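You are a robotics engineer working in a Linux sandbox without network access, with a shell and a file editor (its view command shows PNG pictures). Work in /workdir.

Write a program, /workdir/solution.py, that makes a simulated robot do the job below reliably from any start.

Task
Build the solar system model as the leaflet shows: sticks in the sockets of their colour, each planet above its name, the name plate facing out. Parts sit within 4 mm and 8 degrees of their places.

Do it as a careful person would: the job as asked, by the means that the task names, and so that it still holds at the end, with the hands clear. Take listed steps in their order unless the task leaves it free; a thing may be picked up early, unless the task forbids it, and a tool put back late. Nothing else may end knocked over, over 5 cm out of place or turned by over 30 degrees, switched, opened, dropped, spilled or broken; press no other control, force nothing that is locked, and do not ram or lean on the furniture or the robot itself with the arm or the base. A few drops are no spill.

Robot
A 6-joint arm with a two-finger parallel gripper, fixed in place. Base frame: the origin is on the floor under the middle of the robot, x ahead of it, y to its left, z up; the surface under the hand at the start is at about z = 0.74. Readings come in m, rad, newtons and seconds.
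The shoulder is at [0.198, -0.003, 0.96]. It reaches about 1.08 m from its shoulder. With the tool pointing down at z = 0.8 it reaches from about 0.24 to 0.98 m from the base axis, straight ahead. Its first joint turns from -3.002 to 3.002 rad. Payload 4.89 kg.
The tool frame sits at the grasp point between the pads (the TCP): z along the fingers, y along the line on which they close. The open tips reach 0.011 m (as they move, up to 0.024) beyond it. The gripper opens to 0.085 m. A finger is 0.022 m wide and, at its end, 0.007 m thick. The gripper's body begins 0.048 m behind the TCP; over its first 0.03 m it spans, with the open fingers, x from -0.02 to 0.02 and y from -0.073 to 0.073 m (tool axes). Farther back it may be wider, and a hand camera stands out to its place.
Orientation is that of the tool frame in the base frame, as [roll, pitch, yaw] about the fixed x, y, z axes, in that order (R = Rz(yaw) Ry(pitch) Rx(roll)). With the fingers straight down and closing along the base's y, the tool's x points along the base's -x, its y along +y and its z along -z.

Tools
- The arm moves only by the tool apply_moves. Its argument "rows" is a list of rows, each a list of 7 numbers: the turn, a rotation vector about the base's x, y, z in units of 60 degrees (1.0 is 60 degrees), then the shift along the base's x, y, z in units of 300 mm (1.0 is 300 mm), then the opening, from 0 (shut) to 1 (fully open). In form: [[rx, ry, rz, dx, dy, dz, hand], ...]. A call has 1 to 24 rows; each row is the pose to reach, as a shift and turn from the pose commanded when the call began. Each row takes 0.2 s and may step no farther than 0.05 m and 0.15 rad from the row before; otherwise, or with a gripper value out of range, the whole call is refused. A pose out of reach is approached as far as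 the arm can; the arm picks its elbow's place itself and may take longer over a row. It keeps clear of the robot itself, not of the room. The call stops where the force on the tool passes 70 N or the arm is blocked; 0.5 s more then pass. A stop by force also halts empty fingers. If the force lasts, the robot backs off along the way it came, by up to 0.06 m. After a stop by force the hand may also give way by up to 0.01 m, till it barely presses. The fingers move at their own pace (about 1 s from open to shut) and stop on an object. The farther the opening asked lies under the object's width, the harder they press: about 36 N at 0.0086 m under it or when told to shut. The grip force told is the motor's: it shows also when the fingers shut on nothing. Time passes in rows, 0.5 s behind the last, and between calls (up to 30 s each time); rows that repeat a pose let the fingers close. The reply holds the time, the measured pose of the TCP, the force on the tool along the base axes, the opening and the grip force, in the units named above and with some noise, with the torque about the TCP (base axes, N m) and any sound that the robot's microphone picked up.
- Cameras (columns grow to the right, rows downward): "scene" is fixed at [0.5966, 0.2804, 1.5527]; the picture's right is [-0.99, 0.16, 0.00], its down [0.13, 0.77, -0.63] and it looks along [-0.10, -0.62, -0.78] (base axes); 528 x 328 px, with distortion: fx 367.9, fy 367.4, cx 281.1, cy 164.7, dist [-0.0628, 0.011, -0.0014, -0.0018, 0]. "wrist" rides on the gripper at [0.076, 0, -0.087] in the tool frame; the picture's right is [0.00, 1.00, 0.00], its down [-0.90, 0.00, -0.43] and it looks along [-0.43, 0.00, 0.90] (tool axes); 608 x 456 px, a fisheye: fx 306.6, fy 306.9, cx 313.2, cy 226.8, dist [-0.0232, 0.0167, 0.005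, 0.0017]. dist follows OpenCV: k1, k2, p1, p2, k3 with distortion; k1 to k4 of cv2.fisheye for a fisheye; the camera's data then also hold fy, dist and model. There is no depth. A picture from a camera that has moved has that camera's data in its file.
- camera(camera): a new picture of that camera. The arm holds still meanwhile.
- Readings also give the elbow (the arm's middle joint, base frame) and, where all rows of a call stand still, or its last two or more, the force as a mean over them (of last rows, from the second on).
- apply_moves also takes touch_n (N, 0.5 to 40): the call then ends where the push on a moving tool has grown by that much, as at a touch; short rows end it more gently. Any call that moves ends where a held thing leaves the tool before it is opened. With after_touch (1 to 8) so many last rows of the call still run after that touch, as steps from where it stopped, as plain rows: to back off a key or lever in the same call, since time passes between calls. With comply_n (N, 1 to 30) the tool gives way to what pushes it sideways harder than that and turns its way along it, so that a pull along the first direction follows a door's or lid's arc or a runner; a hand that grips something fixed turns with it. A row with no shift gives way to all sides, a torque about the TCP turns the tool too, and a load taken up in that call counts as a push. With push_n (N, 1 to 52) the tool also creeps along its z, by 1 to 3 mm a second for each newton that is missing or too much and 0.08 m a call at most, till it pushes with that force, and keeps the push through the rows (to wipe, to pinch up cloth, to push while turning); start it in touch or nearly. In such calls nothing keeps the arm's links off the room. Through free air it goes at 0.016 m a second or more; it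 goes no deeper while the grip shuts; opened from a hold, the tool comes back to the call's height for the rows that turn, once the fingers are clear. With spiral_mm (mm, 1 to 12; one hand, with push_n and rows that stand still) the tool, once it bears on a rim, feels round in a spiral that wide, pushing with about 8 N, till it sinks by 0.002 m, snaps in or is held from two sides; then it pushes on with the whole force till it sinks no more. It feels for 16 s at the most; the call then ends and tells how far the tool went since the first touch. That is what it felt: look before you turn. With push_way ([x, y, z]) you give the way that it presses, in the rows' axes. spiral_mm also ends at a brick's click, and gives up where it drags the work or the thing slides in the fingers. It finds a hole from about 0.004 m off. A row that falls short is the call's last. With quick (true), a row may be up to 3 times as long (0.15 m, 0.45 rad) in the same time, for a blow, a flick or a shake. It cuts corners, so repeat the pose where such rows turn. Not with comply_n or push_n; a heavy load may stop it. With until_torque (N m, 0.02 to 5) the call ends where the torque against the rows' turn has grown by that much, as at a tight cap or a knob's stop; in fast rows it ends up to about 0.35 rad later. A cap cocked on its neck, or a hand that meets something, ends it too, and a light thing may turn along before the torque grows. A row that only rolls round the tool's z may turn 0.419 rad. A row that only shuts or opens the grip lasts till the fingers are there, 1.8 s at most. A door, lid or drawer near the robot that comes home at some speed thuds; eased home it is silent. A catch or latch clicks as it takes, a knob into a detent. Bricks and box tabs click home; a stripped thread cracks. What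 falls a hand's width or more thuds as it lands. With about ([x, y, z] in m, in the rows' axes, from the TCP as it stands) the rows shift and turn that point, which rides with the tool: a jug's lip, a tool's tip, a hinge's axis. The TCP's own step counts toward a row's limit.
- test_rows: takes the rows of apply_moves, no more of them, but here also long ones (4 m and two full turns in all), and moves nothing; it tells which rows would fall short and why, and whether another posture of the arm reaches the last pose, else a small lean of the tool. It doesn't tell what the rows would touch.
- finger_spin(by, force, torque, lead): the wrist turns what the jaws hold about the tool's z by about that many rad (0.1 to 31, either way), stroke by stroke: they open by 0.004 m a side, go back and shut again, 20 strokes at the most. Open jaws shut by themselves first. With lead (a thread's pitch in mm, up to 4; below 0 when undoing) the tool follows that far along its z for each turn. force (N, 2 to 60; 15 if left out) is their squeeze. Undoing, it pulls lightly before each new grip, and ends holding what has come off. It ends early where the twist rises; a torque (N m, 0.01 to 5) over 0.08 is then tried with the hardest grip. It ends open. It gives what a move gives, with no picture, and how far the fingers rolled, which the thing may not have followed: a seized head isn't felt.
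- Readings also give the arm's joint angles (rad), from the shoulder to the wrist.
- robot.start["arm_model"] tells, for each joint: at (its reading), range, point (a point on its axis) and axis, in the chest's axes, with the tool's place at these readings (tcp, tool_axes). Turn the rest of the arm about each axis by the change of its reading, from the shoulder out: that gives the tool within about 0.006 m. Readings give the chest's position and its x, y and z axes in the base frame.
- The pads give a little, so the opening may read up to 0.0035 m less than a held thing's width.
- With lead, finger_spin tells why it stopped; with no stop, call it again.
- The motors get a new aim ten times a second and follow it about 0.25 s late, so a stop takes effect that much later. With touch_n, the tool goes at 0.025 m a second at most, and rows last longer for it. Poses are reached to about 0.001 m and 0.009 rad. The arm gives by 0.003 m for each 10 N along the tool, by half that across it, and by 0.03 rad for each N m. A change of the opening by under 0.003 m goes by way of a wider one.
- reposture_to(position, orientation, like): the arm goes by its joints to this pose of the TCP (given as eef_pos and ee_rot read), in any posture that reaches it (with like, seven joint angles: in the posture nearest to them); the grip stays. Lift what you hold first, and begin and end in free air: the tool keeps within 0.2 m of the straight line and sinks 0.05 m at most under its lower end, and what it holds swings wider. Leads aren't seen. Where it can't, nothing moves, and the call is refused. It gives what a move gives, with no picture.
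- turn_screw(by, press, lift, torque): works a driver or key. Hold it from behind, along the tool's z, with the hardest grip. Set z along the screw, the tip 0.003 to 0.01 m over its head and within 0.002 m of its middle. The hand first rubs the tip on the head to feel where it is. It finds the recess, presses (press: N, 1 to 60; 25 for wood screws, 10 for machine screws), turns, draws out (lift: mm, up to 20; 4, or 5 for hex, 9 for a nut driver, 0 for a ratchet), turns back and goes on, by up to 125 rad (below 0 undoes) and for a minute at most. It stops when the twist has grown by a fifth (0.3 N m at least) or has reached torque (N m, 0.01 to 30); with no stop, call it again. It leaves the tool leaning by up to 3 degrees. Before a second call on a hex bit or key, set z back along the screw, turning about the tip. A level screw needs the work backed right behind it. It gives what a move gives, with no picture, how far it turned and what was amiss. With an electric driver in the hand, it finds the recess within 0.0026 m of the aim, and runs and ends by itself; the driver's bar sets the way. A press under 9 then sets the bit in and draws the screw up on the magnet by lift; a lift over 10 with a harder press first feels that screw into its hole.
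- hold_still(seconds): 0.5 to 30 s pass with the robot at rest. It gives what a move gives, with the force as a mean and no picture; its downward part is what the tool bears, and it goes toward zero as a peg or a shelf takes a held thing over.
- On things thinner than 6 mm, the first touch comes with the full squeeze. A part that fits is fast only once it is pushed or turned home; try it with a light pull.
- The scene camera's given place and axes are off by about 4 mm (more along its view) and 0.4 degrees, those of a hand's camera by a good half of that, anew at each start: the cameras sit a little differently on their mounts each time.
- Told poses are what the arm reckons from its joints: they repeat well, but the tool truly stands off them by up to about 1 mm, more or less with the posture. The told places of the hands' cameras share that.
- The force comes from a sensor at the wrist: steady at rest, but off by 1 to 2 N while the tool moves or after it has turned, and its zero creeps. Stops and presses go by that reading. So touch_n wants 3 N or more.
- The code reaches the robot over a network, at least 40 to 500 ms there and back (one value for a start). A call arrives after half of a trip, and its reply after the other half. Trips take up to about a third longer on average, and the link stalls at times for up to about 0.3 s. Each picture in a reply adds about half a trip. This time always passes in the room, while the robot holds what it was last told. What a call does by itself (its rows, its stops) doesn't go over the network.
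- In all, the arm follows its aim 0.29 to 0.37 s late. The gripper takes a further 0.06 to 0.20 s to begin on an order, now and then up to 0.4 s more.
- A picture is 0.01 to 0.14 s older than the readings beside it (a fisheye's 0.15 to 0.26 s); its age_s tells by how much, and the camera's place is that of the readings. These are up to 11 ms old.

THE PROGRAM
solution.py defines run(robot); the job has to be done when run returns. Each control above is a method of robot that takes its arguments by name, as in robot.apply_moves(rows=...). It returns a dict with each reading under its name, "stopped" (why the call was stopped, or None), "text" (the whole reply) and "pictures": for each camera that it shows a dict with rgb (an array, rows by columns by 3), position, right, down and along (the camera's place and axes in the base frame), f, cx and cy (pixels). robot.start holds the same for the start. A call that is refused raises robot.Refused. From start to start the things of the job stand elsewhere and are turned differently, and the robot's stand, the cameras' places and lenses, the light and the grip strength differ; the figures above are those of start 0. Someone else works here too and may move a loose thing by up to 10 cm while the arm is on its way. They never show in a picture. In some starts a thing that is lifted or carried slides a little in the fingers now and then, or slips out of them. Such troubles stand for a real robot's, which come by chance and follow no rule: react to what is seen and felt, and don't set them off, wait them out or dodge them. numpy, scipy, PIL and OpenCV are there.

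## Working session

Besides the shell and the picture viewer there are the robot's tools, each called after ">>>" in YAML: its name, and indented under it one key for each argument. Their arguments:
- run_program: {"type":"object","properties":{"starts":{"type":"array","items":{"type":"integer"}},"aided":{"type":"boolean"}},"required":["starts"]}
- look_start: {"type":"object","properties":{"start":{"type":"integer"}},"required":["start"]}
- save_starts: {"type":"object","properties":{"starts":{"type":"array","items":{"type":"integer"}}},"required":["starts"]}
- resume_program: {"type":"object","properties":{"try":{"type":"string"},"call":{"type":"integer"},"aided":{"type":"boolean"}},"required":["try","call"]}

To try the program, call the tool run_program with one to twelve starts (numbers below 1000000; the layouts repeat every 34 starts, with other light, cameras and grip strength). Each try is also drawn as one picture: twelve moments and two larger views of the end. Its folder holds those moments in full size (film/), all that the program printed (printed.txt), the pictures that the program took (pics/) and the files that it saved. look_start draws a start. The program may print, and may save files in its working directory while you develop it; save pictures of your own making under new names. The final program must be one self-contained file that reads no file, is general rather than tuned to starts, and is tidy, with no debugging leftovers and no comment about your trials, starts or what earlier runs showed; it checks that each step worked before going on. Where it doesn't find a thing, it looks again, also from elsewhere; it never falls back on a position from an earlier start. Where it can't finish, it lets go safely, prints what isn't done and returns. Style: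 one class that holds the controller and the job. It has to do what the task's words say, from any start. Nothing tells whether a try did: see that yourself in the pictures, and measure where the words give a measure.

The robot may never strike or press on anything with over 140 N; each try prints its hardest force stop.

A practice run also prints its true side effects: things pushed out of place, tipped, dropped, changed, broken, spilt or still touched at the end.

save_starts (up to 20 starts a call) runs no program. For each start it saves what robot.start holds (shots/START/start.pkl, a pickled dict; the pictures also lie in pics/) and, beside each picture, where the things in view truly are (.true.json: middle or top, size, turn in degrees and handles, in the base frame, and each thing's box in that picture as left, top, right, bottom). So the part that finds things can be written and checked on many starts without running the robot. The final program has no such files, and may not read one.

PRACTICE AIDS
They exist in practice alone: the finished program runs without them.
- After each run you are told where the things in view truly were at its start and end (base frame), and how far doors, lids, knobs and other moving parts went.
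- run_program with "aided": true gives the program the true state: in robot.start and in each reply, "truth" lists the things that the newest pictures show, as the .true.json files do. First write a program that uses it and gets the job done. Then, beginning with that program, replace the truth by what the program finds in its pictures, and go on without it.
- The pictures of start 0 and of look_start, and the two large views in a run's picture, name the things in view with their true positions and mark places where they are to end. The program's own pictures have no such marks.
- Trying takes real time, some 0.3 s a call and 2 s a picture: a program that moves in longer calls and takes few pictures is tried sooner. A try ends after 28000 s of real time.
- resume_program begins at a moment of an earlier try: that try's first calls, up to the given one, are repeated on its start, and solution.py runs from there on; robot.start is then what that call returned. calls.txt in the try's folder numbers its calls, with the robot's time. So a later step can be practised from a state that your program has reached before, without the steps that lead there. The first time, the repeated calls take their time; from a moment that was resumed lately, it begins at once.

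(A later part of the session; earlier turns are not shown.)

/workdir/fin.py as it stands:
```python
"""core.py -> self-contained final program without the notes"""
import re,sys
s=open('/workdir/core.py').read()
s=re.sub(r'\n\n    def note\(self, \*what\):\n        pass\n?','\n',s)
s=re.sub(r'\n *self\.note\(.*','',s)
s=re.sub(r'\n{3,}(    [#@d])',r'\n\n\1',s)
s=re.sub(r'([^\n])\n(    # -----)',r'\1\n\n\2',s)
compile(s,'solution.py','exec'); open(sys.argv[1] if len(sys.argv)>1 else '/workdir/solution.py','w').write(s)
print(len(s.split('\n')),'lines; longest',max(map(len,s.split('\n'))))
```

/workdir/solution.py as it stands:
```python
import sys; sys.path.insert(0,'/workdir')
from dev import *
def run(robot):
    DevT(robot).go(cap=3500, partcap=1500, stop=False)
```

```bash
cd /workdir; ./sm.sh 036_start{296,272,273,275,284,287,288,289} 2>&1 | cut -c1-200 | head -90; python3 audit.py 036_start{296,272,273,275,284,287,288,289} 2>&1 | cut -c1-220 | head -60; cat ends.py
```

```text
036_start296 1076 s
  Mercury@372 140s ok grips3 down2 touch1 chk1 
  Earth@512 122s ok grips3 down2 touch1 chk1 
  Venus@634 58s ok grips2 down0 touch1 chk1 
  Saturn@692 80s ok grips2 down1 touch1 chk1 
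036_start272 897 s
  yellow stick of Venus@144 134s ok grips2 down0 touch1 chk1 R:stopped in row 21: the held thing left  lost look
036_start273 820 s
  Saturn@474 54s ok grips1 down0 touch3 chk1 
036_start275 1138 s
  blue stick of Uranus@325 170s ok grips2 down0 touch1 chk1 R:stopped in row 18: the held thing left  lost look
  Sun@972 76s ok grips1 down0 touch2 chk1 
036_start284 916 s
  Mars@338 91s ok grips1 down0 touch1 chk1 look
036_start287 1088 s
  Mercury@353 269s ok grips6 down4 touch1 chk1 R:stopped in row 9: the held thing left t lost look
  Saturn@695 77s ok grips2 down1 touch1 chk1 
  Jupiter@772 62s ok grips1 down0 touch1 chk2 
036_start288 824 s

036_start289 864 s
  Mars@293 132s ok grips3 down2 touch1 chk1 
036_start296 4 ring [-0.  -0.9 -0.6] 0.7d sh0.82 | name pl [-0.2  0.2  0.2] 0.6d sh0.91
036_start272 4 ring [-0.  -0.8 -0.8] 0.1d sh0.89 | name pl [-0.4 -0.4 -0.9] 0.8d sh0.89
036_start273 4 Jupiter [-1.8 -1.  -0.3] 0.0d sh0.67 | ring [ 0.4 -1.1 -0.8] 0.4d sh0.87 | name pl [ 0.1  0.1 -0.6] 0.3d sh0.81
036_start275 4 ring [-1.4  0.3 -0.8] 0.4d sh0.84 | name pl [-0.8  0.  -0.3] 0.7d sh0.85
036_start284 4 Jupiter [-2.1  0.4 -0.2] 0.0d sh0.87 | ring [ 1.1 -0.1 -0.8] 0.9d sh0.86 | name pl [ 0.  -0.2 -0.6] 0.2d sh0.78
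036_start287 4 Jupiter [-1.7  1.1 -0.4] 0.0d sh0.76 | ring [-0.5 -1.3 -0.8] 0.4d sh0.90 | name pl [-0.2  0.1 -0.4] 0.8d sh0.86
036_start288 4 Jupiter [-2.6  0.7 -0.5] 0.0d sh0.70 | ring [ 0.9 -0.4 -1. ] 0.5d sh0.80 | name pl [-0.2 -0.  -0.9] 0.2d sh0.88
036_start289 4 ring [ 0.2 -0.3 -0.9] 0.9d sh0.88 | name pl [ 0.5  0.1 -0.3] 0.9d sh0.90
import sys,cv2,glob,numpy as np
# the last inspection pictures of each run, cropped: which side the plate's text is on
rows=[]
for r in sys.argv[1:]:
    f=sorted(glob.glob(f'/workdir/runs/{r}/pics/*wrist*.png'),key=lambda n:int(n.split('/')[-1].split('_')[0]))[-4:]
    row=np.hstack([cv2.imread(x)[40:400,110:510] for x in f]); cv2.putText(row,r,(5,20),0,0.6,(0,255,255),2); rows.append(row)
cv2.imwrite('/workdir/v/a.png',np.vstack(rows))
```

```bash
cd /workdir; python3 ends.py 036_start{296,272,273,275,284,287,288,289}; python3 -c "
import cv2; a=cv2.imread('v/a.png'); cv2.imwrite('v/a.png',cv2.resize(a,None,fx=0.6,fy=0.6,interpolation=cv2.INTER_AREA))"; python3 fin.py; python3 final_check.py 2>&1 | tail; cat src/70_hand.py | head -280
```

```text
2060 lines; longest 120

    # ------------------------------------------------------------------ taking hold

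    @staticmethod
    def grip_spots(part, axes):
        """Points to have between the pads: rows of (point, how far the tips may pass it, if it is near the top)."""
        along, _, axis = axes.T
        if part.kind == "stick":
            downs = [0.015] + [0.009, 0.003, *np.arange(0.023, part.half + 0.004, 0.008)] * int(abs(axis[2]) < 0.9)
            deepest = min(0.018, 2 * part.half - 0.04)
            return [(part.centre + (part.half - down) * axis, deepest, 0.005 < down < 0.02) for down in downs]
        if part.kind == "plate":
            others = [(part.centre + shift * along, 0.005, False) for shift in (0, 0.022, -0.022)]
            return [(part.centre + (part.half - 0.007) * axis, 0.012, True)] + others
        widest = part.centre - COLLAR_DROP * axis * (part.name == "Saturn")
        return [(widest, 0.018 if part.kind == "ball" else 0.006, True)]

    def gripping_boxes(self, width, gap):
        """The room that the hand takes while it shuts from this gap to this width."""
        return np.vstack([self.hand_boxes(width), self.hand_boxes(gap)[:8]])

    def grip_sides(self, part, axes):
        """The directions along which the pads get a firm hold of a part, each with the part's width that way."""
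        def both_ways(direction, width):
            direction = self.unit(direction * [1, 1, abs(direction[2]) > 0.12])
            return [(direction, width), (-direction, width)] if abs(direction[2]) < 0.5 else []

        if part.kind == "plate":
            return [side for direction, width in zip(axes.T, PLATE) for side in both_ways(direction, width)]
        level = [self.spin(np.arctan2(axes[1, 2], axes[0, 2]) + np.radians(angle))[:, 1] for angle in range(0, 360, 15)]
        if part.name == "Saturn":
            slants = np.arccos(level @ axes[:, 2])
            rims = COLLAR_RADIUS * np.sin(slants) + COLLAR_DROP * np.outer([1, -1], np.cos(slants))
            return list(zip(level, np.maximum(rims, part.radius).sum(0)))
        sides = [(way, 2 * part.radius) for way in level if part.kind == "ball" or abs(axes[:, 2] @ way) < 0.15]
        return sides + (both_ways(axes[:, 2], 2 * part.half) if part.kind == "stick" and part.half < 0.037 else [])

    @staticmethod
    def rolls(part):
        """Whether a part is round enough to roll any way."""
        return part.kind == "ball" and part.name != "Saturn"

    def ends_of_grip(self, part, tool, inner, tips, near_top):
        """What can be done with a part whose axes in the hand are these: rows of (cost, upward, direct).

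        Upward is the direction in the hand that will point up, and direct means straight to the part's place.
        Tips are the corners of a finger tip, from the part's centre. Only a grip near the top can stand a part up."""
        def lean(upward):
            pitch = np.arctan2(-upward[0], -upward[2])
            return abs(pitch) if PITCHES[0] - 0.03 < pitch < PITCHES[-1] + 0.03 and abs(upward[1]) < 0.3 else np.inf

        _, flat, axis = inner.T
        if part.kind != "ball" or part.axes[2, 2] > 0.999:
            ends = [(lean(axis), axis, True), (4 + lean(axis), axis, False)] if near_top else []
            if part.kind == "stick":
                flat = self.unit(np.cross(axis, [0, 1, 0]) if abs(axis[1]) < 0.3 else tool[2] * [1, 0, 1])
            if part.kind in ("stick", "plate"):
                ends += [(9 + 3 * lean(side) - 100 * min((tips @ side).min() + 0.003, 0), side, False)
                         for side in (flat, -flat)]
            return [end for end in ends if end[0] < np.inf]
        pitches = np.linspace(PITCHES[0], PITCHES[-1], 96)
        upwards = np.column_stack([-np.sin(pitches), 0 * pitches, -np.cos(pitches)])
        tilts = np.arccos(np.clip(upwards @ axis, -1, 1))
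        upright = tilts < 0.6 * np.arcsin(FLAT_RADIUS / part.radius)
        on_cup = ~upright & self.rolls(part)
        hole_hidden, tips_too_low = tilts < 1.3, (upwards @ tips.T).min(1) < 0.0012 - part.radius
        costs = np.where(upright, 8 * tilts, 3 + 4 * tilts) + 0.5 * np.abs(pitches)
        costs += np.where(on_cup, 10 * hole_hidden, 99 * tips_too_low)
        return [(costs.min(), upwards[costs.argmin()], False)]

    def grips(self, part):
        """The ways to take hold of a part, as options."""
        options = []
        for axes in [part.axes] + [part.axes * [1, -1, -1]] * (part.kind in ("stick", "ring")):
            for across, width in self.grip_sides(part, axes):
                boxes = {gap: self.gripping_boxes(width, gap) for gap in (width + 0.012, width + 0.006)}
                for position, tool, held, cost in self.grips_across(part, axes, across, width):
                    options += [Bag(position=position, axes=tool, gap=gap, boxes=boxes[gap], held=held,
                                    cost=cost + 0.7 * rank) for rank, gap in enumerate(boxes)]
        return options

    def grips_across(self, part, axes, across, width):
        """The grips whose pads shut along one direction: rows of (position, axes, how the part is held, cost)."""
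        heading, sag = np.arctan2(-across[0], across[1]), abs(across[2]) * (width / 2 + 0.012)
        roll = self.swing(self.spin(heading)[:, 1], across)
        awkward = 0.5 * (width > 0.06) + 8 * (part.name == "Saturn" and abs(axes[:, 2] @ across) > 0.15)
        for number, (spot, deepest, near_top) in enumerate(self.grip_spots(part, axes)):
            spot = spot - across * ((spot - part.centre) @ across)
            extra = awkward + bool(number) * (0.3 + 10 * np.linalg.norm(spot - part.centre))
            for pitch in PITCHES if near_top else PITCHES[::2]:
                tool = roll @ self.downward(heading, pitch)
                for aside, depth, penalty in self.pad_spots(part, spot - sag * UP, deepest, pitch):
                    position = spot - tool @ [aside, 0, self.finger_reach(width) - depth]
                    tips = (spot - part.centre) @ tool + [(edge - aside, 0, depth) for edge in (-PAD_HALF, PAD_HALF)]
                    for cost, upward, direct in self.ends_of_grip(part, tool, tool.T @ axes, tips, near_top):
                        held = Bag(part=part, centre=(part.centre - position) @ tool, axes=tool.T @ axes, width=width,
                                   spot=(spot - position) @ tool, upward=upward, direct=direct)
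                        yield position, tool, held, cost + (abs(pitch) + penalty + extra)

    def pad_spots(self, part, spot, deepest, pitch):
        """Where on the pads a point can be taken with the tips above ground: rows of (aside, from the tip, cost)."""
        height, slope = spot[2] - self.ground(spot) - 0.0012, abs(np.sin(pitch)) + 1e-9
        from_edge = PAD_HALF if part.kind == "ball" else np.clip(height / (2 * slope), 0, PAD_HALF)
        aside = np.sign(pitch) * (PAD_HALF - from_edge)
        most = min(deepest, (height - from_edge * slope) / np.cos(pitch))
        if most > 0.005:
            return [(aside, most, 0.0), (aside, 0.004, 0.8)] + [(aside, (most + 0.004) / 2, 0.3)] * int(most > 0.01)
        return [(aside, most, 0.0)] if most > (0.0035 if part.kind == "ball" else 0.0003) else []

    def clears_ground(self, option):
        return self.headroom(option.position, option.axes, option.boxes) > 0.001

    def usable_grips(self, part, grips):
        """The grips, best first, that clear the table and let the hand get to the part's place too."""
        seat_rooms = {}

        def room(grip, spheres):
            here, key = self.room(grip, spheres) if self.clears_ground(grip) else -1.0, self.grip_key(grip.held)
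            if here > 0 and grip.held.direct and key not in seat_rooms:
                seat_rooms[key] = max(self.room(option, spheres) for option in self.seat_options(grip.held))
            return min(here, 2 * seat_rooms.get(key, 1.0) - 0.002) if grip.held.direct else here

        return self.ranked(grips, self.obstacles(part.name), room=room)

    @staticmethod
    def grip_key(held):
        """The same for all grips that have a part alike in the hand."""
        return tuple(np.round([*held.centre, *held.axes[:, 2], *held.axes[:, 1] * (held.part.kind == "plate")], 3))

    def strokes(self, part, spheres):
        """Pushes on the end of a lying stick that bring it more into the open: rows of (gain, end, axis, stroke)."""
        if part.kind != "stick" or abs(part.axes[2, 2]) > 0.3:
            return []
        around = spheres[spheres[:, 2] + spheres[:, 3] > part.centre[2]]

        def room(a, b):
            return (np.linalg.norm(np.linspace(a, b, 12)[:, None, :2] - around[:, :2], axis=2) - around[:, 3]).min(1)

        strokes = []
        for axis in (part.axes[:, 2], -part.axes[:, 2]):
            end, far = part.centre - part.half * axis, part.centre + part.half * axis
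            along, before = self.unit(axis * [1, 1, 0]), room(end, far)
            for angle, length in product((-0.6, -0.3, 0, 0.3, 0.6), (0.025, 0.04, 0.06)):
                stroke = length * self.spin(angle) @ along
                new_far = end + along * (stroke @ along + np.sqrt(4 * part.half ** 2 - (length * np.sin(angle)) ** 2))
                after = room(end + stroke, new_far)
                free = min(after.min(), room(far, new_far).min()) > min(before.min(), part.radius) - 0.003
                if free and self.inside("table", np.array([end + stroke, new_far])).min() > 0.03:
                    strokes.append((min(after.max(), 0.05) - before.max(), end, along, stroke))
        return [stroke for stroke in strokes if stroke[0] > 0.008]

    def nudge(self, part):
        """Pushes a lying stick into the open with the shut fingers. Tells whether there was a way to."""
        spheres, boxes, options = self.obstacles(part.name), self.hand_boxes(0), []
        for gain, end, along, stroke in self.strokes(part, spheres):
            for quarter, share in product(range(4), (-1, -0.5, 0, 0.5, 1)):
                axes = self.downward(np.arctan2(along[1], along[0]) + quarter * np.pi / 2)
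                deep, wide = (0.0075, PAD_HALF) if quarter % 2 else (PAD_HALF, 0.0075)
                position = end - (deep + 0.005) * along + share * (wide - 0.001) * np.cross(UP, along)
                position[2] = max(self.ground(end) + 0.002, end[2] - part.radius) + self.finger_reach(0)
                if all(self.clearance(spot, axes, boxes, spheres) > 0.001 and self.headroom(spot, axes, boxes) > 0.001
                       for spot in np.linspace(position, position + stroke, 7)):
                    cost = abs(share) - 200 * gain
                    options.append(Bag(position=position, axes=axes, gap=0, boxes=boxes, cost=cost, stroke=stroke))
        option = self.go_over(self.ranked(options, spheres, ample=0.003), 0.03)
        if option is None:
            return False
        self.note("nudge", part.name, option.position, option.stroke, option.room)
        if self.slide(option.position, step=0.004, rest=1, touch_n=4):
            self.slide(option.position + option.stroke, step=0.003, touch_n=4)
            part.centre = part.centre + 0.7 * (self.position - option.position)
            self.slide(self.position - 0.003 * self.unit(option.stroke))
        self.slide(self.position + 0.03 * UP, step=0.008)
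        return True

    def overhangs(self, other, part):
        """Whether the other part would be lifted along with this one."""
        upper, lower = self.part_spheres(other)[:, None], self.part_spheres(part)
        apart = np.linalg.norm(upper[..., :2] - lower[:, :2], axis=2) - upper[..., 3] - lower[:, 3]
        return other.kind != "stick" and ((apart < -0.003) & (upper[..., 2] > lower[:, 2] + lower[:, 3])).any()

    def hindered(self, part):
        """The options that other parts rule out, if they leave no room at a part's place or none to take it."""
        grips = self.grips(part)
        direct = {self.grip_key(grip.held): grip for grip in grips if grip.held.direct}
        places = [self.altered(option, cost=grip.cost)
                  for grip in direct.values() for option in self.seat_options(grip.held)]
        if places and not any(self.ranked(places, self.obstacles(part.name), 0.0015)):
            return places
        if any(self.usable_grips(part, grips)):
            return []
        return [grip for grip in grips if not grip.held.direct and self.clears_ground(grip)]

    def blockers(self, part):
        """The fewest parts that have to go before this one can be put in its place, the last in the leaflet first."""
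        others = [other for other in self.parts if other is not part and other.centre is not None]
        spheres = [self.part_spheres(other) for other in others]
        options = self.ranked(self.hindered(part), self.obstacles(*(other.name for other in self.parts)))
        choices = [(option.cost, [other for other, own in zip(others, spheres) if self.room(option, own) < 0.002])
                   for option in islice(options, 0, 1500, 3)]

        def with_load(blocking):
            names = {other.name for other in blocking}
            for other in self.parts:
                if other.done and self.support(other) and self.support(other).name in names:
                    names.add(other.name)
            return [other for other in reversed(self.parts) if other.name in names]

        blocking = min(choices, key=lambda choice: choice[0] + 5 * len(with_load(choice[1])), default=(0, []))[1]
        return with_load(blocking + [other for other in others if self.overhangs(other, part)])

    def level_axes(self):
        """The tool's axes with its lean taken out."""
        return self.swing(self.axes[:, 2], -UP) @ self.axes

    def measure_below(self, part):
        """Measures the part under the open hand. Gives it as it lies now, or None if it is not where it was."""
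        view, turn = self.look(), (0.01, 0.01, 0.03)
        alone = max((self.fit_part(part, [view], (off, off, 0.0002), turn, 2 * off) for off in (0.001, 0.003)),
                    key=self.score)
        self.note("  hover", alone.centre, alone.centre - part.centre, alone.axes[:, 2], alone.share, alone.contrast)
        if not part.views:
            return alone if self.is_seen(alone) and np.linalg.norm(alone.centre - part.centre) < 0.004 else None
        joint = self.fit_part(part, part.views + [view] * 2, (0.002,) * 3, turn, 0.002)
        here = self.fit_part(joint, [view], (0.0003,) * 3, reach=0.001)
        self.note("  joint", joint.centre - part.centre, joint.share, here.share, here.contrast)
        agreed = self.is_seen(alone) and np.linalg.norm(alone.centre - joint.centre) < 0.0012
        seen = self.is_seen(here) or self.is_glimpsed(here) and joint.share > 0.6
        return joint if agreed or seen and here.share > alone.share - 0.2 else None

    def reach_down(self, position, axes, to_ground):
        """Lowers the open hand to a grip; for a thin part, until it feels the ground. Tells whether it got there."""
        self.slide(np.append(position[:2], self.position[2]), axes)
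        if self.slide(position + 0.004 * to_ground * UP, axes, step=0.005, touch_n=6) and to_ground:
            if not self.slide(position - 0.003 * UP, axes, step=0.0007, touch_n=3):
                self.note("  ground", self.position - position, self.reading["wrist_force"])
                self.slide(self.position + 0.0004 * UP, axes)
        self.note("  at grip", self.position - position, self.reading["wrist_force"])
        return self.position[2] < position[2] + 0.002

    def pick(self, part):
        """Takes hold of a part and lifts it clear. Tells whether it is in the hand."""
        rise = 0.034 + (part.radius if part.kind == "ball" else 0.018)
        grip = self.go_over(self.usable_grips(part, self.grips(part)), rise)
        if grip is None:
            return False
        self.note("grip", part.name, grip.position, self.lean_and_heading(grip.position, grip.axes), "room", grip.room, "gap", grip.gap, "direct", grip.held.direct, grip.held.upward)
        fitted = self.measure_below(part)
        if fitted is None:
            return False
        change = fitted.axes @ part.axes.T
        spot = grip.position + grip.axes @ grip.held.spot
        position = grip.position + fitted.centre + change @ (spot - part.centre) - spot
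        axes = self.spin(self.turn_vector(change)[2]) @ grip.axes
        inner = axes.T @ change @ grip.axes @ grip.held.axes
        part.centre, part.axes = fitted.centre, fitted.axes
        if self.reach_down(position, axes, spot[2] - self.ground(spot) < 0.007):
            self.set_opening(0)
            self.note("  shut", self.reading["finger_gap"], self.reading["wrist_force"])
            if max(grip.held.width - 0.004, 0.002) < self.reading["finger_gap"] < grip.held.width + 0.002:
                centre = (part.centre - self.position) @ self.axes
                self.held = self.squared(self.altered(grip.held, centre=centre, axes=inner))
            else:
                self.set_opening(grip.gap)
        part.views, part.holder = [], None
        self.slide(self.position + 0.025 * UP, step=0.008)
        return self.still_holding()

    def squared(self, held):
        """How a part sits once the pads have centred it and turned it flat against them."""
        if held.part.kind != "ball":
            lever, axis = (held.centre - held.spot) @ held.axes, held.axes[:, 2]
            if held.part.kind == "plate" or abs(axis[1]) > 0.7:
                axis = held.axes[:, np.abs(held.axes[1]).argmax()]
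            held.axes = self.swing(axis, self.unit(axis * ([0, 1, 0] if abs(axis[1]) > 0.7 else [1, 0, 1]))) @ held.axes
            held.centre = held.spot + held.axes @ lever
        held.centre[1] = 0.0
        return held

    def is_held(self, part):
```

View /workdir/v/a.png

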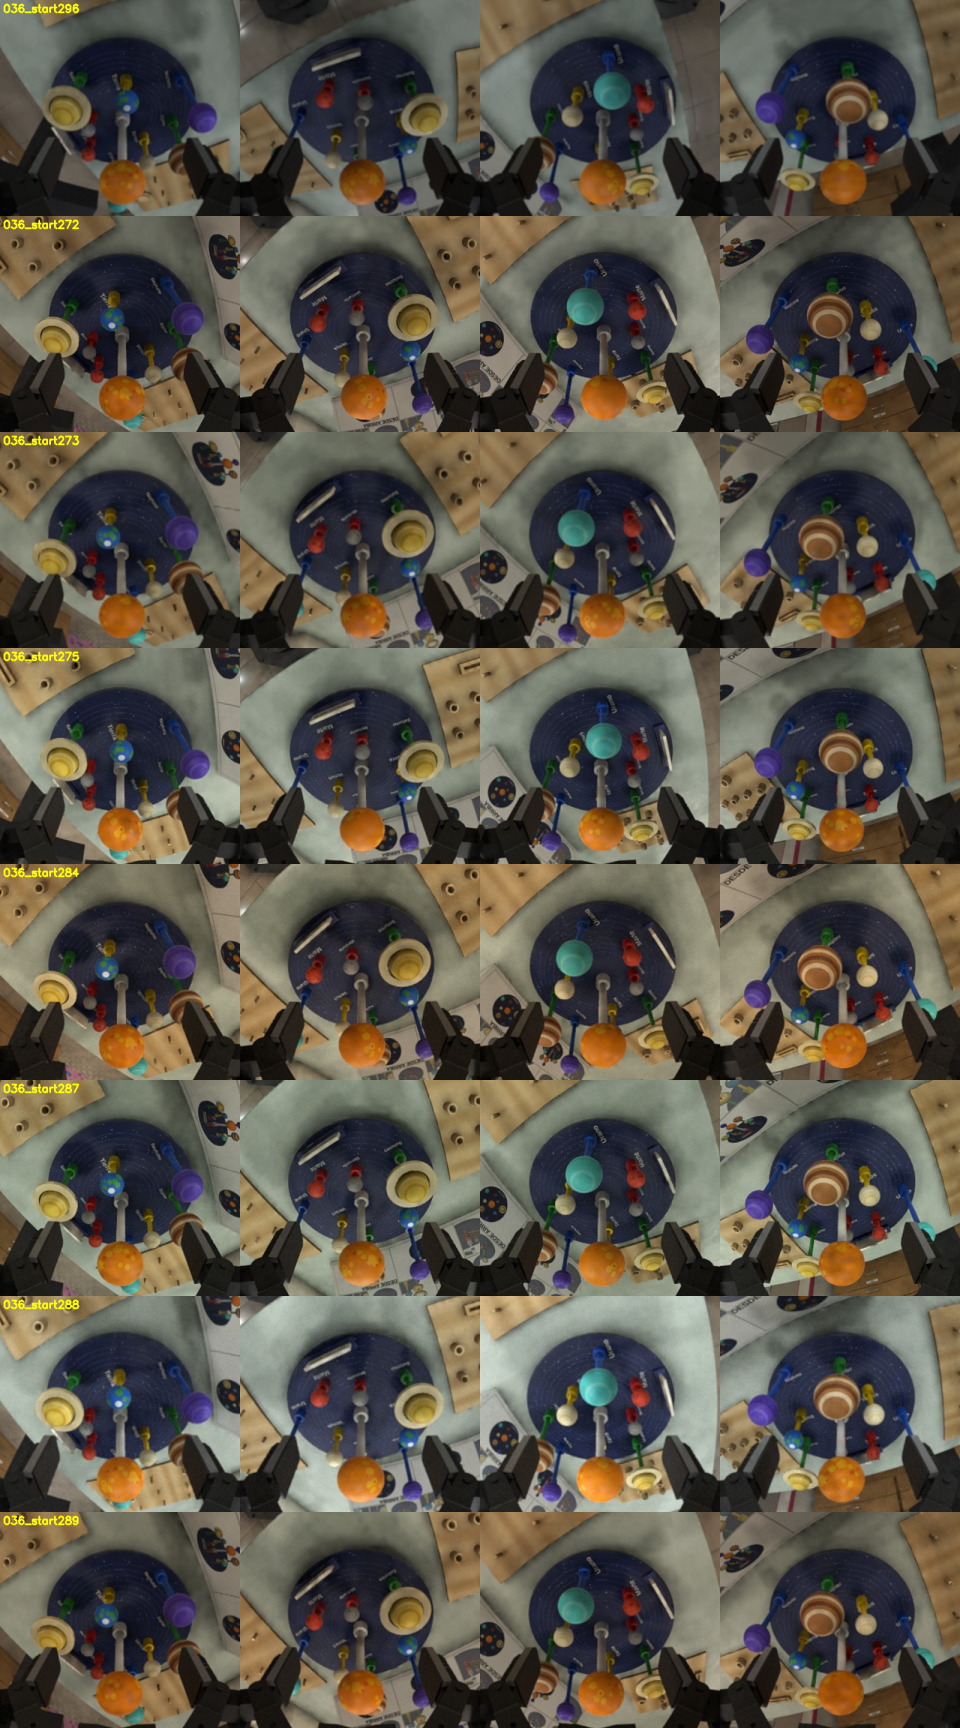

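```bash
cd /workdir; n=$(grep -n "def is_held" solution.py | cut -d: -f1); m=$(grep -n "the job$" solution.py | tail -1 | cut -d: -f1); sed -n "${n},${m}p" solution.py; grep -n "note\|open(\|import \|print(\|truth\|pickle" solution.py; tail -15 solution.py
```

```text
    def is_held(self, part):
        return self.held is not None and self.held.part.name == part.name

    def in_hand(self):
        """The held part, with its pose brought up to date."""
        part = self.held.part
        part.centre, part.axes = self.position + self.axes @ self.held.centre, self.axes @ self.held.axes
        return part

    def still_holding(self):
        if self.held is not None and self.reading["finger_gap"] < max(self.held.width - 0.006, 0.0015):
            self.lose()
        return self.held is not None

    def lose(self):
        """Notes that the held part has left the hand. A big ball's height will not tell whether it landed upright."""
        part = self.in_hand()
        part.centre[2] = self.ground(part.centre) + part.radius
        part.doubted = part.radius - part.half < 0.001
        self.held = None

    def measure_held(self, view):
        """Measures how the held part sits in the fingers now; it may have slid down. Tells whether it was seen."""
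        part, held = self.in_hand(), self.held
        pivot, turn = self.position + self.axes @ held.spot, (0.008, 0.015, 0.005)
        lower, frame = self.altered(part, centre=part.centre - 0.014 * UP), self.level_axes()
        firm = self.fit_part(part, [view], (0.0006, 0.0006, 0.0015), turn, frame=frame, pivot=pivot)
        slid = self.fit_part(lower, [view], (0.0006, 0.0006, 0.008), turn, frame=frame, pivot=pivot)
        fitted = slid if self.score(slid) > self.score(firm) + 0.12 else firm
        if fitted.share + max(fitted.contrast, 0) < 0.55:
            return False
        held.centre, held.axes = (fitted.centre - self.position) @ self.axes, self.axes.T @ fitted.axes
        return True

    # ------------------------------------------------------------------ putting down

    def support(self, part):
        """The part that this one rests on in the model; None for the base."""
        kind = dict(ball="stick", ring="ball").get(part.kind)
        return next((other for other in self.parts if other.kind == kind and other.seat == part.seat), None)

    def seat(self, part):
        """Where a part belongs, and how far it sinks from where it may first touch."""
        base, under = self.things["base"], self.support(part)
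        if part.kind == "stick":
            return self.place_in(base, self.socket_spot(part.seat, SOCKET_FLOOR_Z + part.half)), RIM_Z - SOCKET_FLOOR_Z
        if part.kind == "plate":
            return self.place_in(base, [0, SLOT_Y, SOCKET_FLOOR_Z + part.half]), SLOT_Z - SOCKET_FLOOR_Z
        if part.kind == "ring":
            return self.seat(under)[0], 0.012
        depth = BALLS[part.name][2]
        return self.seat(under)[0] + (under.half + part.half - depth) * UP, depth

    def aim(self, part):
        """A part's place, allowing for how its support stands."""
        centre, under = self.seat(part)[0], self.support(part)
        if under is None:
            return centre
        lean = (under.kind == "stick") * under.half * (under.axes[:, 2] - UP)
        return centre + under.centre - self.seat(under)[0] + lean

    def carrying_pose(self, held, centre, axes):
        """The tool's pose nearest to these axes that has the held part upright at this place."""
        if held.part.kind == "plate":
            axes = self.spin(self.things["base"][2]) @ held.axes.T
        else:
            axes = self.swing(axes @ held.axes[:, 2], UP) @ axes
        return centre - axes @ held.centre, axes

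    def seat_options(self, held):
        centre = self.seat(held.part)[0]
        boxes = self.gripping_boxes(held.width, held.width + 0.008)
        headings = [0] if held.part.kind == "plate" else np.radians(np.arange(0, 360, 15))
        pitch = np.arctan2(-held.axes[0, 2], -held.axes[2, 2])
        poses = [self.carrying_pose(held, centre, self.downward(heading, pitch)) for heading in headings]
        return [Bag(position=position, axes=axes, gap=0, boxes=boxes, cost=0) for position, axes in poses]

    def measure_support(self, part, view):
        """Measures the base and what the part is to rest on. Tells whether they are where they were."""
        fit = self.fit([view], lambda x, eye: self.thing_outline("base", x, eye), self.things["base"],
                       [0.002, 0.002, 0.01, 0.0001], 0.003, self.part_spheres(self.in_hand()))
        under = self.support(part)
        if fit.share > 0.5 and (under is None or self.apart(fit.values, self.things["base"]) > 0.001):
            self.move_thing("base", fit.values)
        if under is None:
            return fit.share > 0.5
        fitted = self.fit_seated(under, [view])
        if self.is_seen(fitted):
            under.centre, under.axes = fitted.centre, fitted.axes
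        hidden_by_part = fitted.visible <= 12
        return self.is_seen(fitted) or hidden_by_part and fit.share > 0.5

    def fit_seated(self, part, views):
        """Fits a part that sits in the model. A stick may lean in its socket; one view hardly tells a part's height."""
        if part.kind == "stick":
            foot = part.centre - part.half * part.axes[:, 2]
            return self.fit_part(part, views, (0.0007, 0.0007, 0.0002), (0.012, 0.012, 0.001), pivot=foot)
        if len(views) == 1:
            return self.fit_part(part, views, (0.002, 0.002, 0.0005), (0.03,) * 3)
        return self.fit_part(part, views, (0.003,) * 3, (0.1,) * 3, 0.005)

    def press_home(self, position, axes, entry):
        """Lowers the held part into its place, trying beside it where it meets a rim. Tells whether it went in."""
        ways, deep_enough = self.level_axes()[:, :2].T, 0.45 * entry
        if self.held.part.kind == "plate":
            ways, deep_enough = 0.5 * self.spin(self.things["base"][2]).T[[1, 0]], 0.25 * entry
        for aim in position + OFFERS @ ways:
            self.slide(np.append(aim[:2], self.position[2]), axes, step=0.005, rest=1)
            if self.position[2] > aim[2] + entry + 0.008:
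                self.slide(aim + (entry + 0.003) * UP, axes, step=0.005, touch_n=5)
            self.slide(aim - 0.004 * UP, axes, step=0.002, touch_n=4)
            before, left = np.inf, self.position[2] - position[2]
            while self.still_holding() and 0.0015 < left < before - 0.0015:
                self.follow([(self.position, self.axes)], rest=6, push_n=8, push_way=[0, 0, -1])
                before, left = left, self.position[2] - position[2]
            if not self.still_holding():
                return False
            if left < deep_enough:
                self.slide(self.position + 0.0005 * UP)
                return True
            self.slide(self.position + max(0.005, entry + 0.003 - left) * UP, axes, step=0.005)
        return False

    def let_go(self):
        """Opens the hand a little and lifts it off the part."""
        part, width = self.in_hand(), self.held.width
        self.held = None
        self.set_opening(width + 0.008)
        top = self.part_spheres(part)[:, 2:].sum(1).max()
        self.slide(np.append(self.position[:2], max(top + 0.05, self.position[2] + 0.02)), step=0.012, rest=2)

    def insert(self, part):
        """Puts the held part in its place and lets go. Tells whether that was done."""
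        entry = self.seat(part)[1]
        sight = dict(stick=0.018 + 0.5 * part.half + part.radius, ball=part.radius, ring=0.01, plate=0)[part.kind]
        rise = entry + 0.022 + sight
        for _ in range(2):
            option = self.go_over(self.ranked(self.seat_options(self.held), self.obstacles()), rise)
            if option is None or not self.still_holding():
                return False
            view = self.look()
            if not self.measure_held(view):
                return False
            position, axes = self.carrying_pose(self.held, self.aim(part) + rise * UP, self.axes)
            if position[2] > self.position[2] + 0.004 and self.slide(position, axes, step=0.01, rest=2):
                view = self.look()
            if self.measure_support(part, view):
                position, axes = self.carrying_pose(self.held, self.aim(part), self.axes)
                if self.press_home(position, axes, entry):
                    self.let_go()
                    return True
                self.slide(position + rise * UP, axes, step=0.01)
            else:
                self.look_again()
            if not self.still_holding():
                return False
        return False

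    def straighten(self, ball):
        """Tips a leaning ball back just past upright, by shutting the hand loosely round where it is to be."""
        seat, width, rise = self.seat(ball)[0], 2 * ball.radius, ball.radius + 0.034
        way, gap = self.unit((ball.centre - seat) * [1, 1, 0]), width + 0.02
        boxes, options = self.gripping_boxes(width, gap), []
        for heading, pitch in product(np.radians(np.arange(0, 360, 15)), (0, -0.3, 0.3)):
            axes = self.downward(heading, pitch)
            position = seat - 0.0025 * way - (self.finger_reach(gap) - 0.006) * axes[:, 2]
            cost = abs(pitch) - 8 * abs(axes[:, 1] @ way)
            options.append(Bag(position=position, axes=axes, gap=gap, boxes=boxes, cost=cost))
        if option := self.go_over(self.ranked(options, self.obstacles(ball.name), 0.002, 0.006), rise):
            if self.reach_down(option.position, option.axes, False):
                self.set_opening(width)
                self.set_opening(gap)
            self.slide(self.position + rise * UP, step=0.008)

    def free_spots(self, height):
        """Places so high over the bare table with room all round, near the hand and within reach, each with a cost."""
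        places = self.plane(self.things["table"], 30, 0.02, TABLE_Z + height).reshape(-1, 3)
        places = places[self.inside("table", places) > 0.08]
        spheres = self.obstacles(*self.things)
        room = (np.linalg.norm(places[:, None, :2] - spheres[:, :2], axis=2) - spheres[:, 3]).min(1, initial=1.0)
        for name in self.things.keys() - {"table"}:
            room = np.minimum(room, -self.inside(name, places) + 0.025 * (name in ("rack", "tray")))
        reach = np.linalg.norm(places[:, :2] - self.arm.hub[:2], axis=1)
        cost = (30 * np.maximum(0.09 - room, 0) + 10 * np.maximum(np.abs(reach - 0.58) - 0.17, 0) + 100 * (room < 0.05)
                + 1.5 * np.linalg.norm(places[:, :2] - self.position[:2], axis=1))
        spots = []
        for _ in range(5):
            spots.append((places[cost.argmin()], cost.min()))
            cost[np.linalg.norm(places - spots[-1][0], axis=1) < 0.06] = np.inf
        return spots

    def leaves_handy(self, option):
        """Whether the held part, if let go at this pose, can be taken again nearly as well as in the open."""
        held = self.held
        part = self.altered(held.part, centre=option.position + option.axes @ held.centre, axes=option.axes @ held.axes)
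        if part.kind == "ball":
            part.axes = self.settled(part, part.axes[:, 2])
        grips = self.grips(part)
        least = min((grip.cost for grip in grips), default=0)
        return any(self.usable_grips(part, [grip for grip in grips if grip.cost < least + 0.6]))

    def free_cups(self):
        """The held ball's places on the empty cups of the rack, each with a cost."""
        ball, spheres = self.held.part, self.obstacles(*self.things)
        centres = self.on_cups(ball)
        rooms = (np.linalg.norm(centres[:, None] - spheres[:, :3], axis=2) - spheres[:, 3]).min(1, initial=1.0)
        return [(centre, 20 * max(0.09 - room, 0) + 1000 * (centre[2] - CUP_Z - ball.radius))
                for centre, room in zip(centres, rooms) if room > ball.radius + 0.012]

    def set_down(self, use_cups):
        """Stands the held part on a free place, turned as its grip intends; a ball that would roll goes on a cup."""
        held, options = self.held, []
        tool = self.downward(0, np.arctan2(-held.upward[0], -held.upward[2]))
        tool = self.swing(tool @ held.upward, UP) @ tool
        boxes = self.gripping_boxes(held.width, held.width + 0.008)
        unsteady = self.rolls(held.part) and self.settled(held.part, tool @ held.axes[:, 2])[2, 2] < 0.999
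        cups = self.free_cups() if use_cups and unsteady else []
        for centre, cost in cups or self.free_spots(self.height_of(held.part, tool @ held.axes)):
            for heading in np.radians(np.arange(0, 360, 20)):
                axes = self.spin(heading) @ tool
                options.append(Bag(position=centre - axes @ held.centre, axes=axes, gap=0, boxes=boxes, cost=cost))
        options = list(islice(self.ranked(options, self.obstacles(), 0.001 if cups else 0.005, 0.03), 60))
        option = self.go_over(filter(self.leaves_handy, options), 0.02) or self.held and self.go_over(options, 0.02)
        if option is None:
            return False
        lowest = option.position - min(0.006, self.headroom(option.position, option.axes, boxes) - 0.001) * UP
        self.slide(lowest + 0.01 * UP, step=0.004, touch_n=4)
        untouched = self.slide(lowest, step=0.001, touch_n=3)
        if not self.still_holding() or cups and untouched:
            return False
        self.let_go()
        return True

    # ------------------------------------------------------------------ the job
8:import heapq
9:from itertools import islice, product
10:from types import SimpleNamespace as Bag
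12:import cv2
13:import numpy as np
14:from scipy import ndimage
15:from scipy.spatial.transform import Rotation
856:        """Searches for a thing around a place, first coarsely, and notes its pose. Tells whether it was found."""
1115:        """Searches the views for a part around a place, or all over the table, and notes the likeliest pose."""
1895:        """Looks for a thing near where it was, and notes its new pose if it has moved."""
1903:        """Goes over the table again and notes what has been moved. Gives the pictures."""
1933:        A part that is seen there, even askew, is noted as it sits."""
2012:        """Looks the model over from four sides and notes which parts sit in their places."""
2057:                print(f"Stopped: {trouble}")
2059:        print("Not done: " + ", ".join(missing) if missing else "The model is complete.")
                if self.is_ready(part) and not part.done:
                    given_up.add(part.name)
            self.inspect()
            if all(part.done for part in self.parts):
                return

    def build(self):
        """Does the job, leaves the hand empty and high, and tells what is not done."""
        for step in (self.assemble, self.put_aside, self.rise):
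            try:
                step()
            except (RuntimeError, self.robot.Refused) as trouble:
                print(f"Stopped: {trouble}")
        missing = [part.name for part in self.parts if not part.done] if self.parts else ["the whole model"]
        print("Not done: " + ", ".join(missing) if missing else "The model is complete.")
```

```bash
cd /workdir; cp solution.py final_037.py
```

```text
(no output)
```

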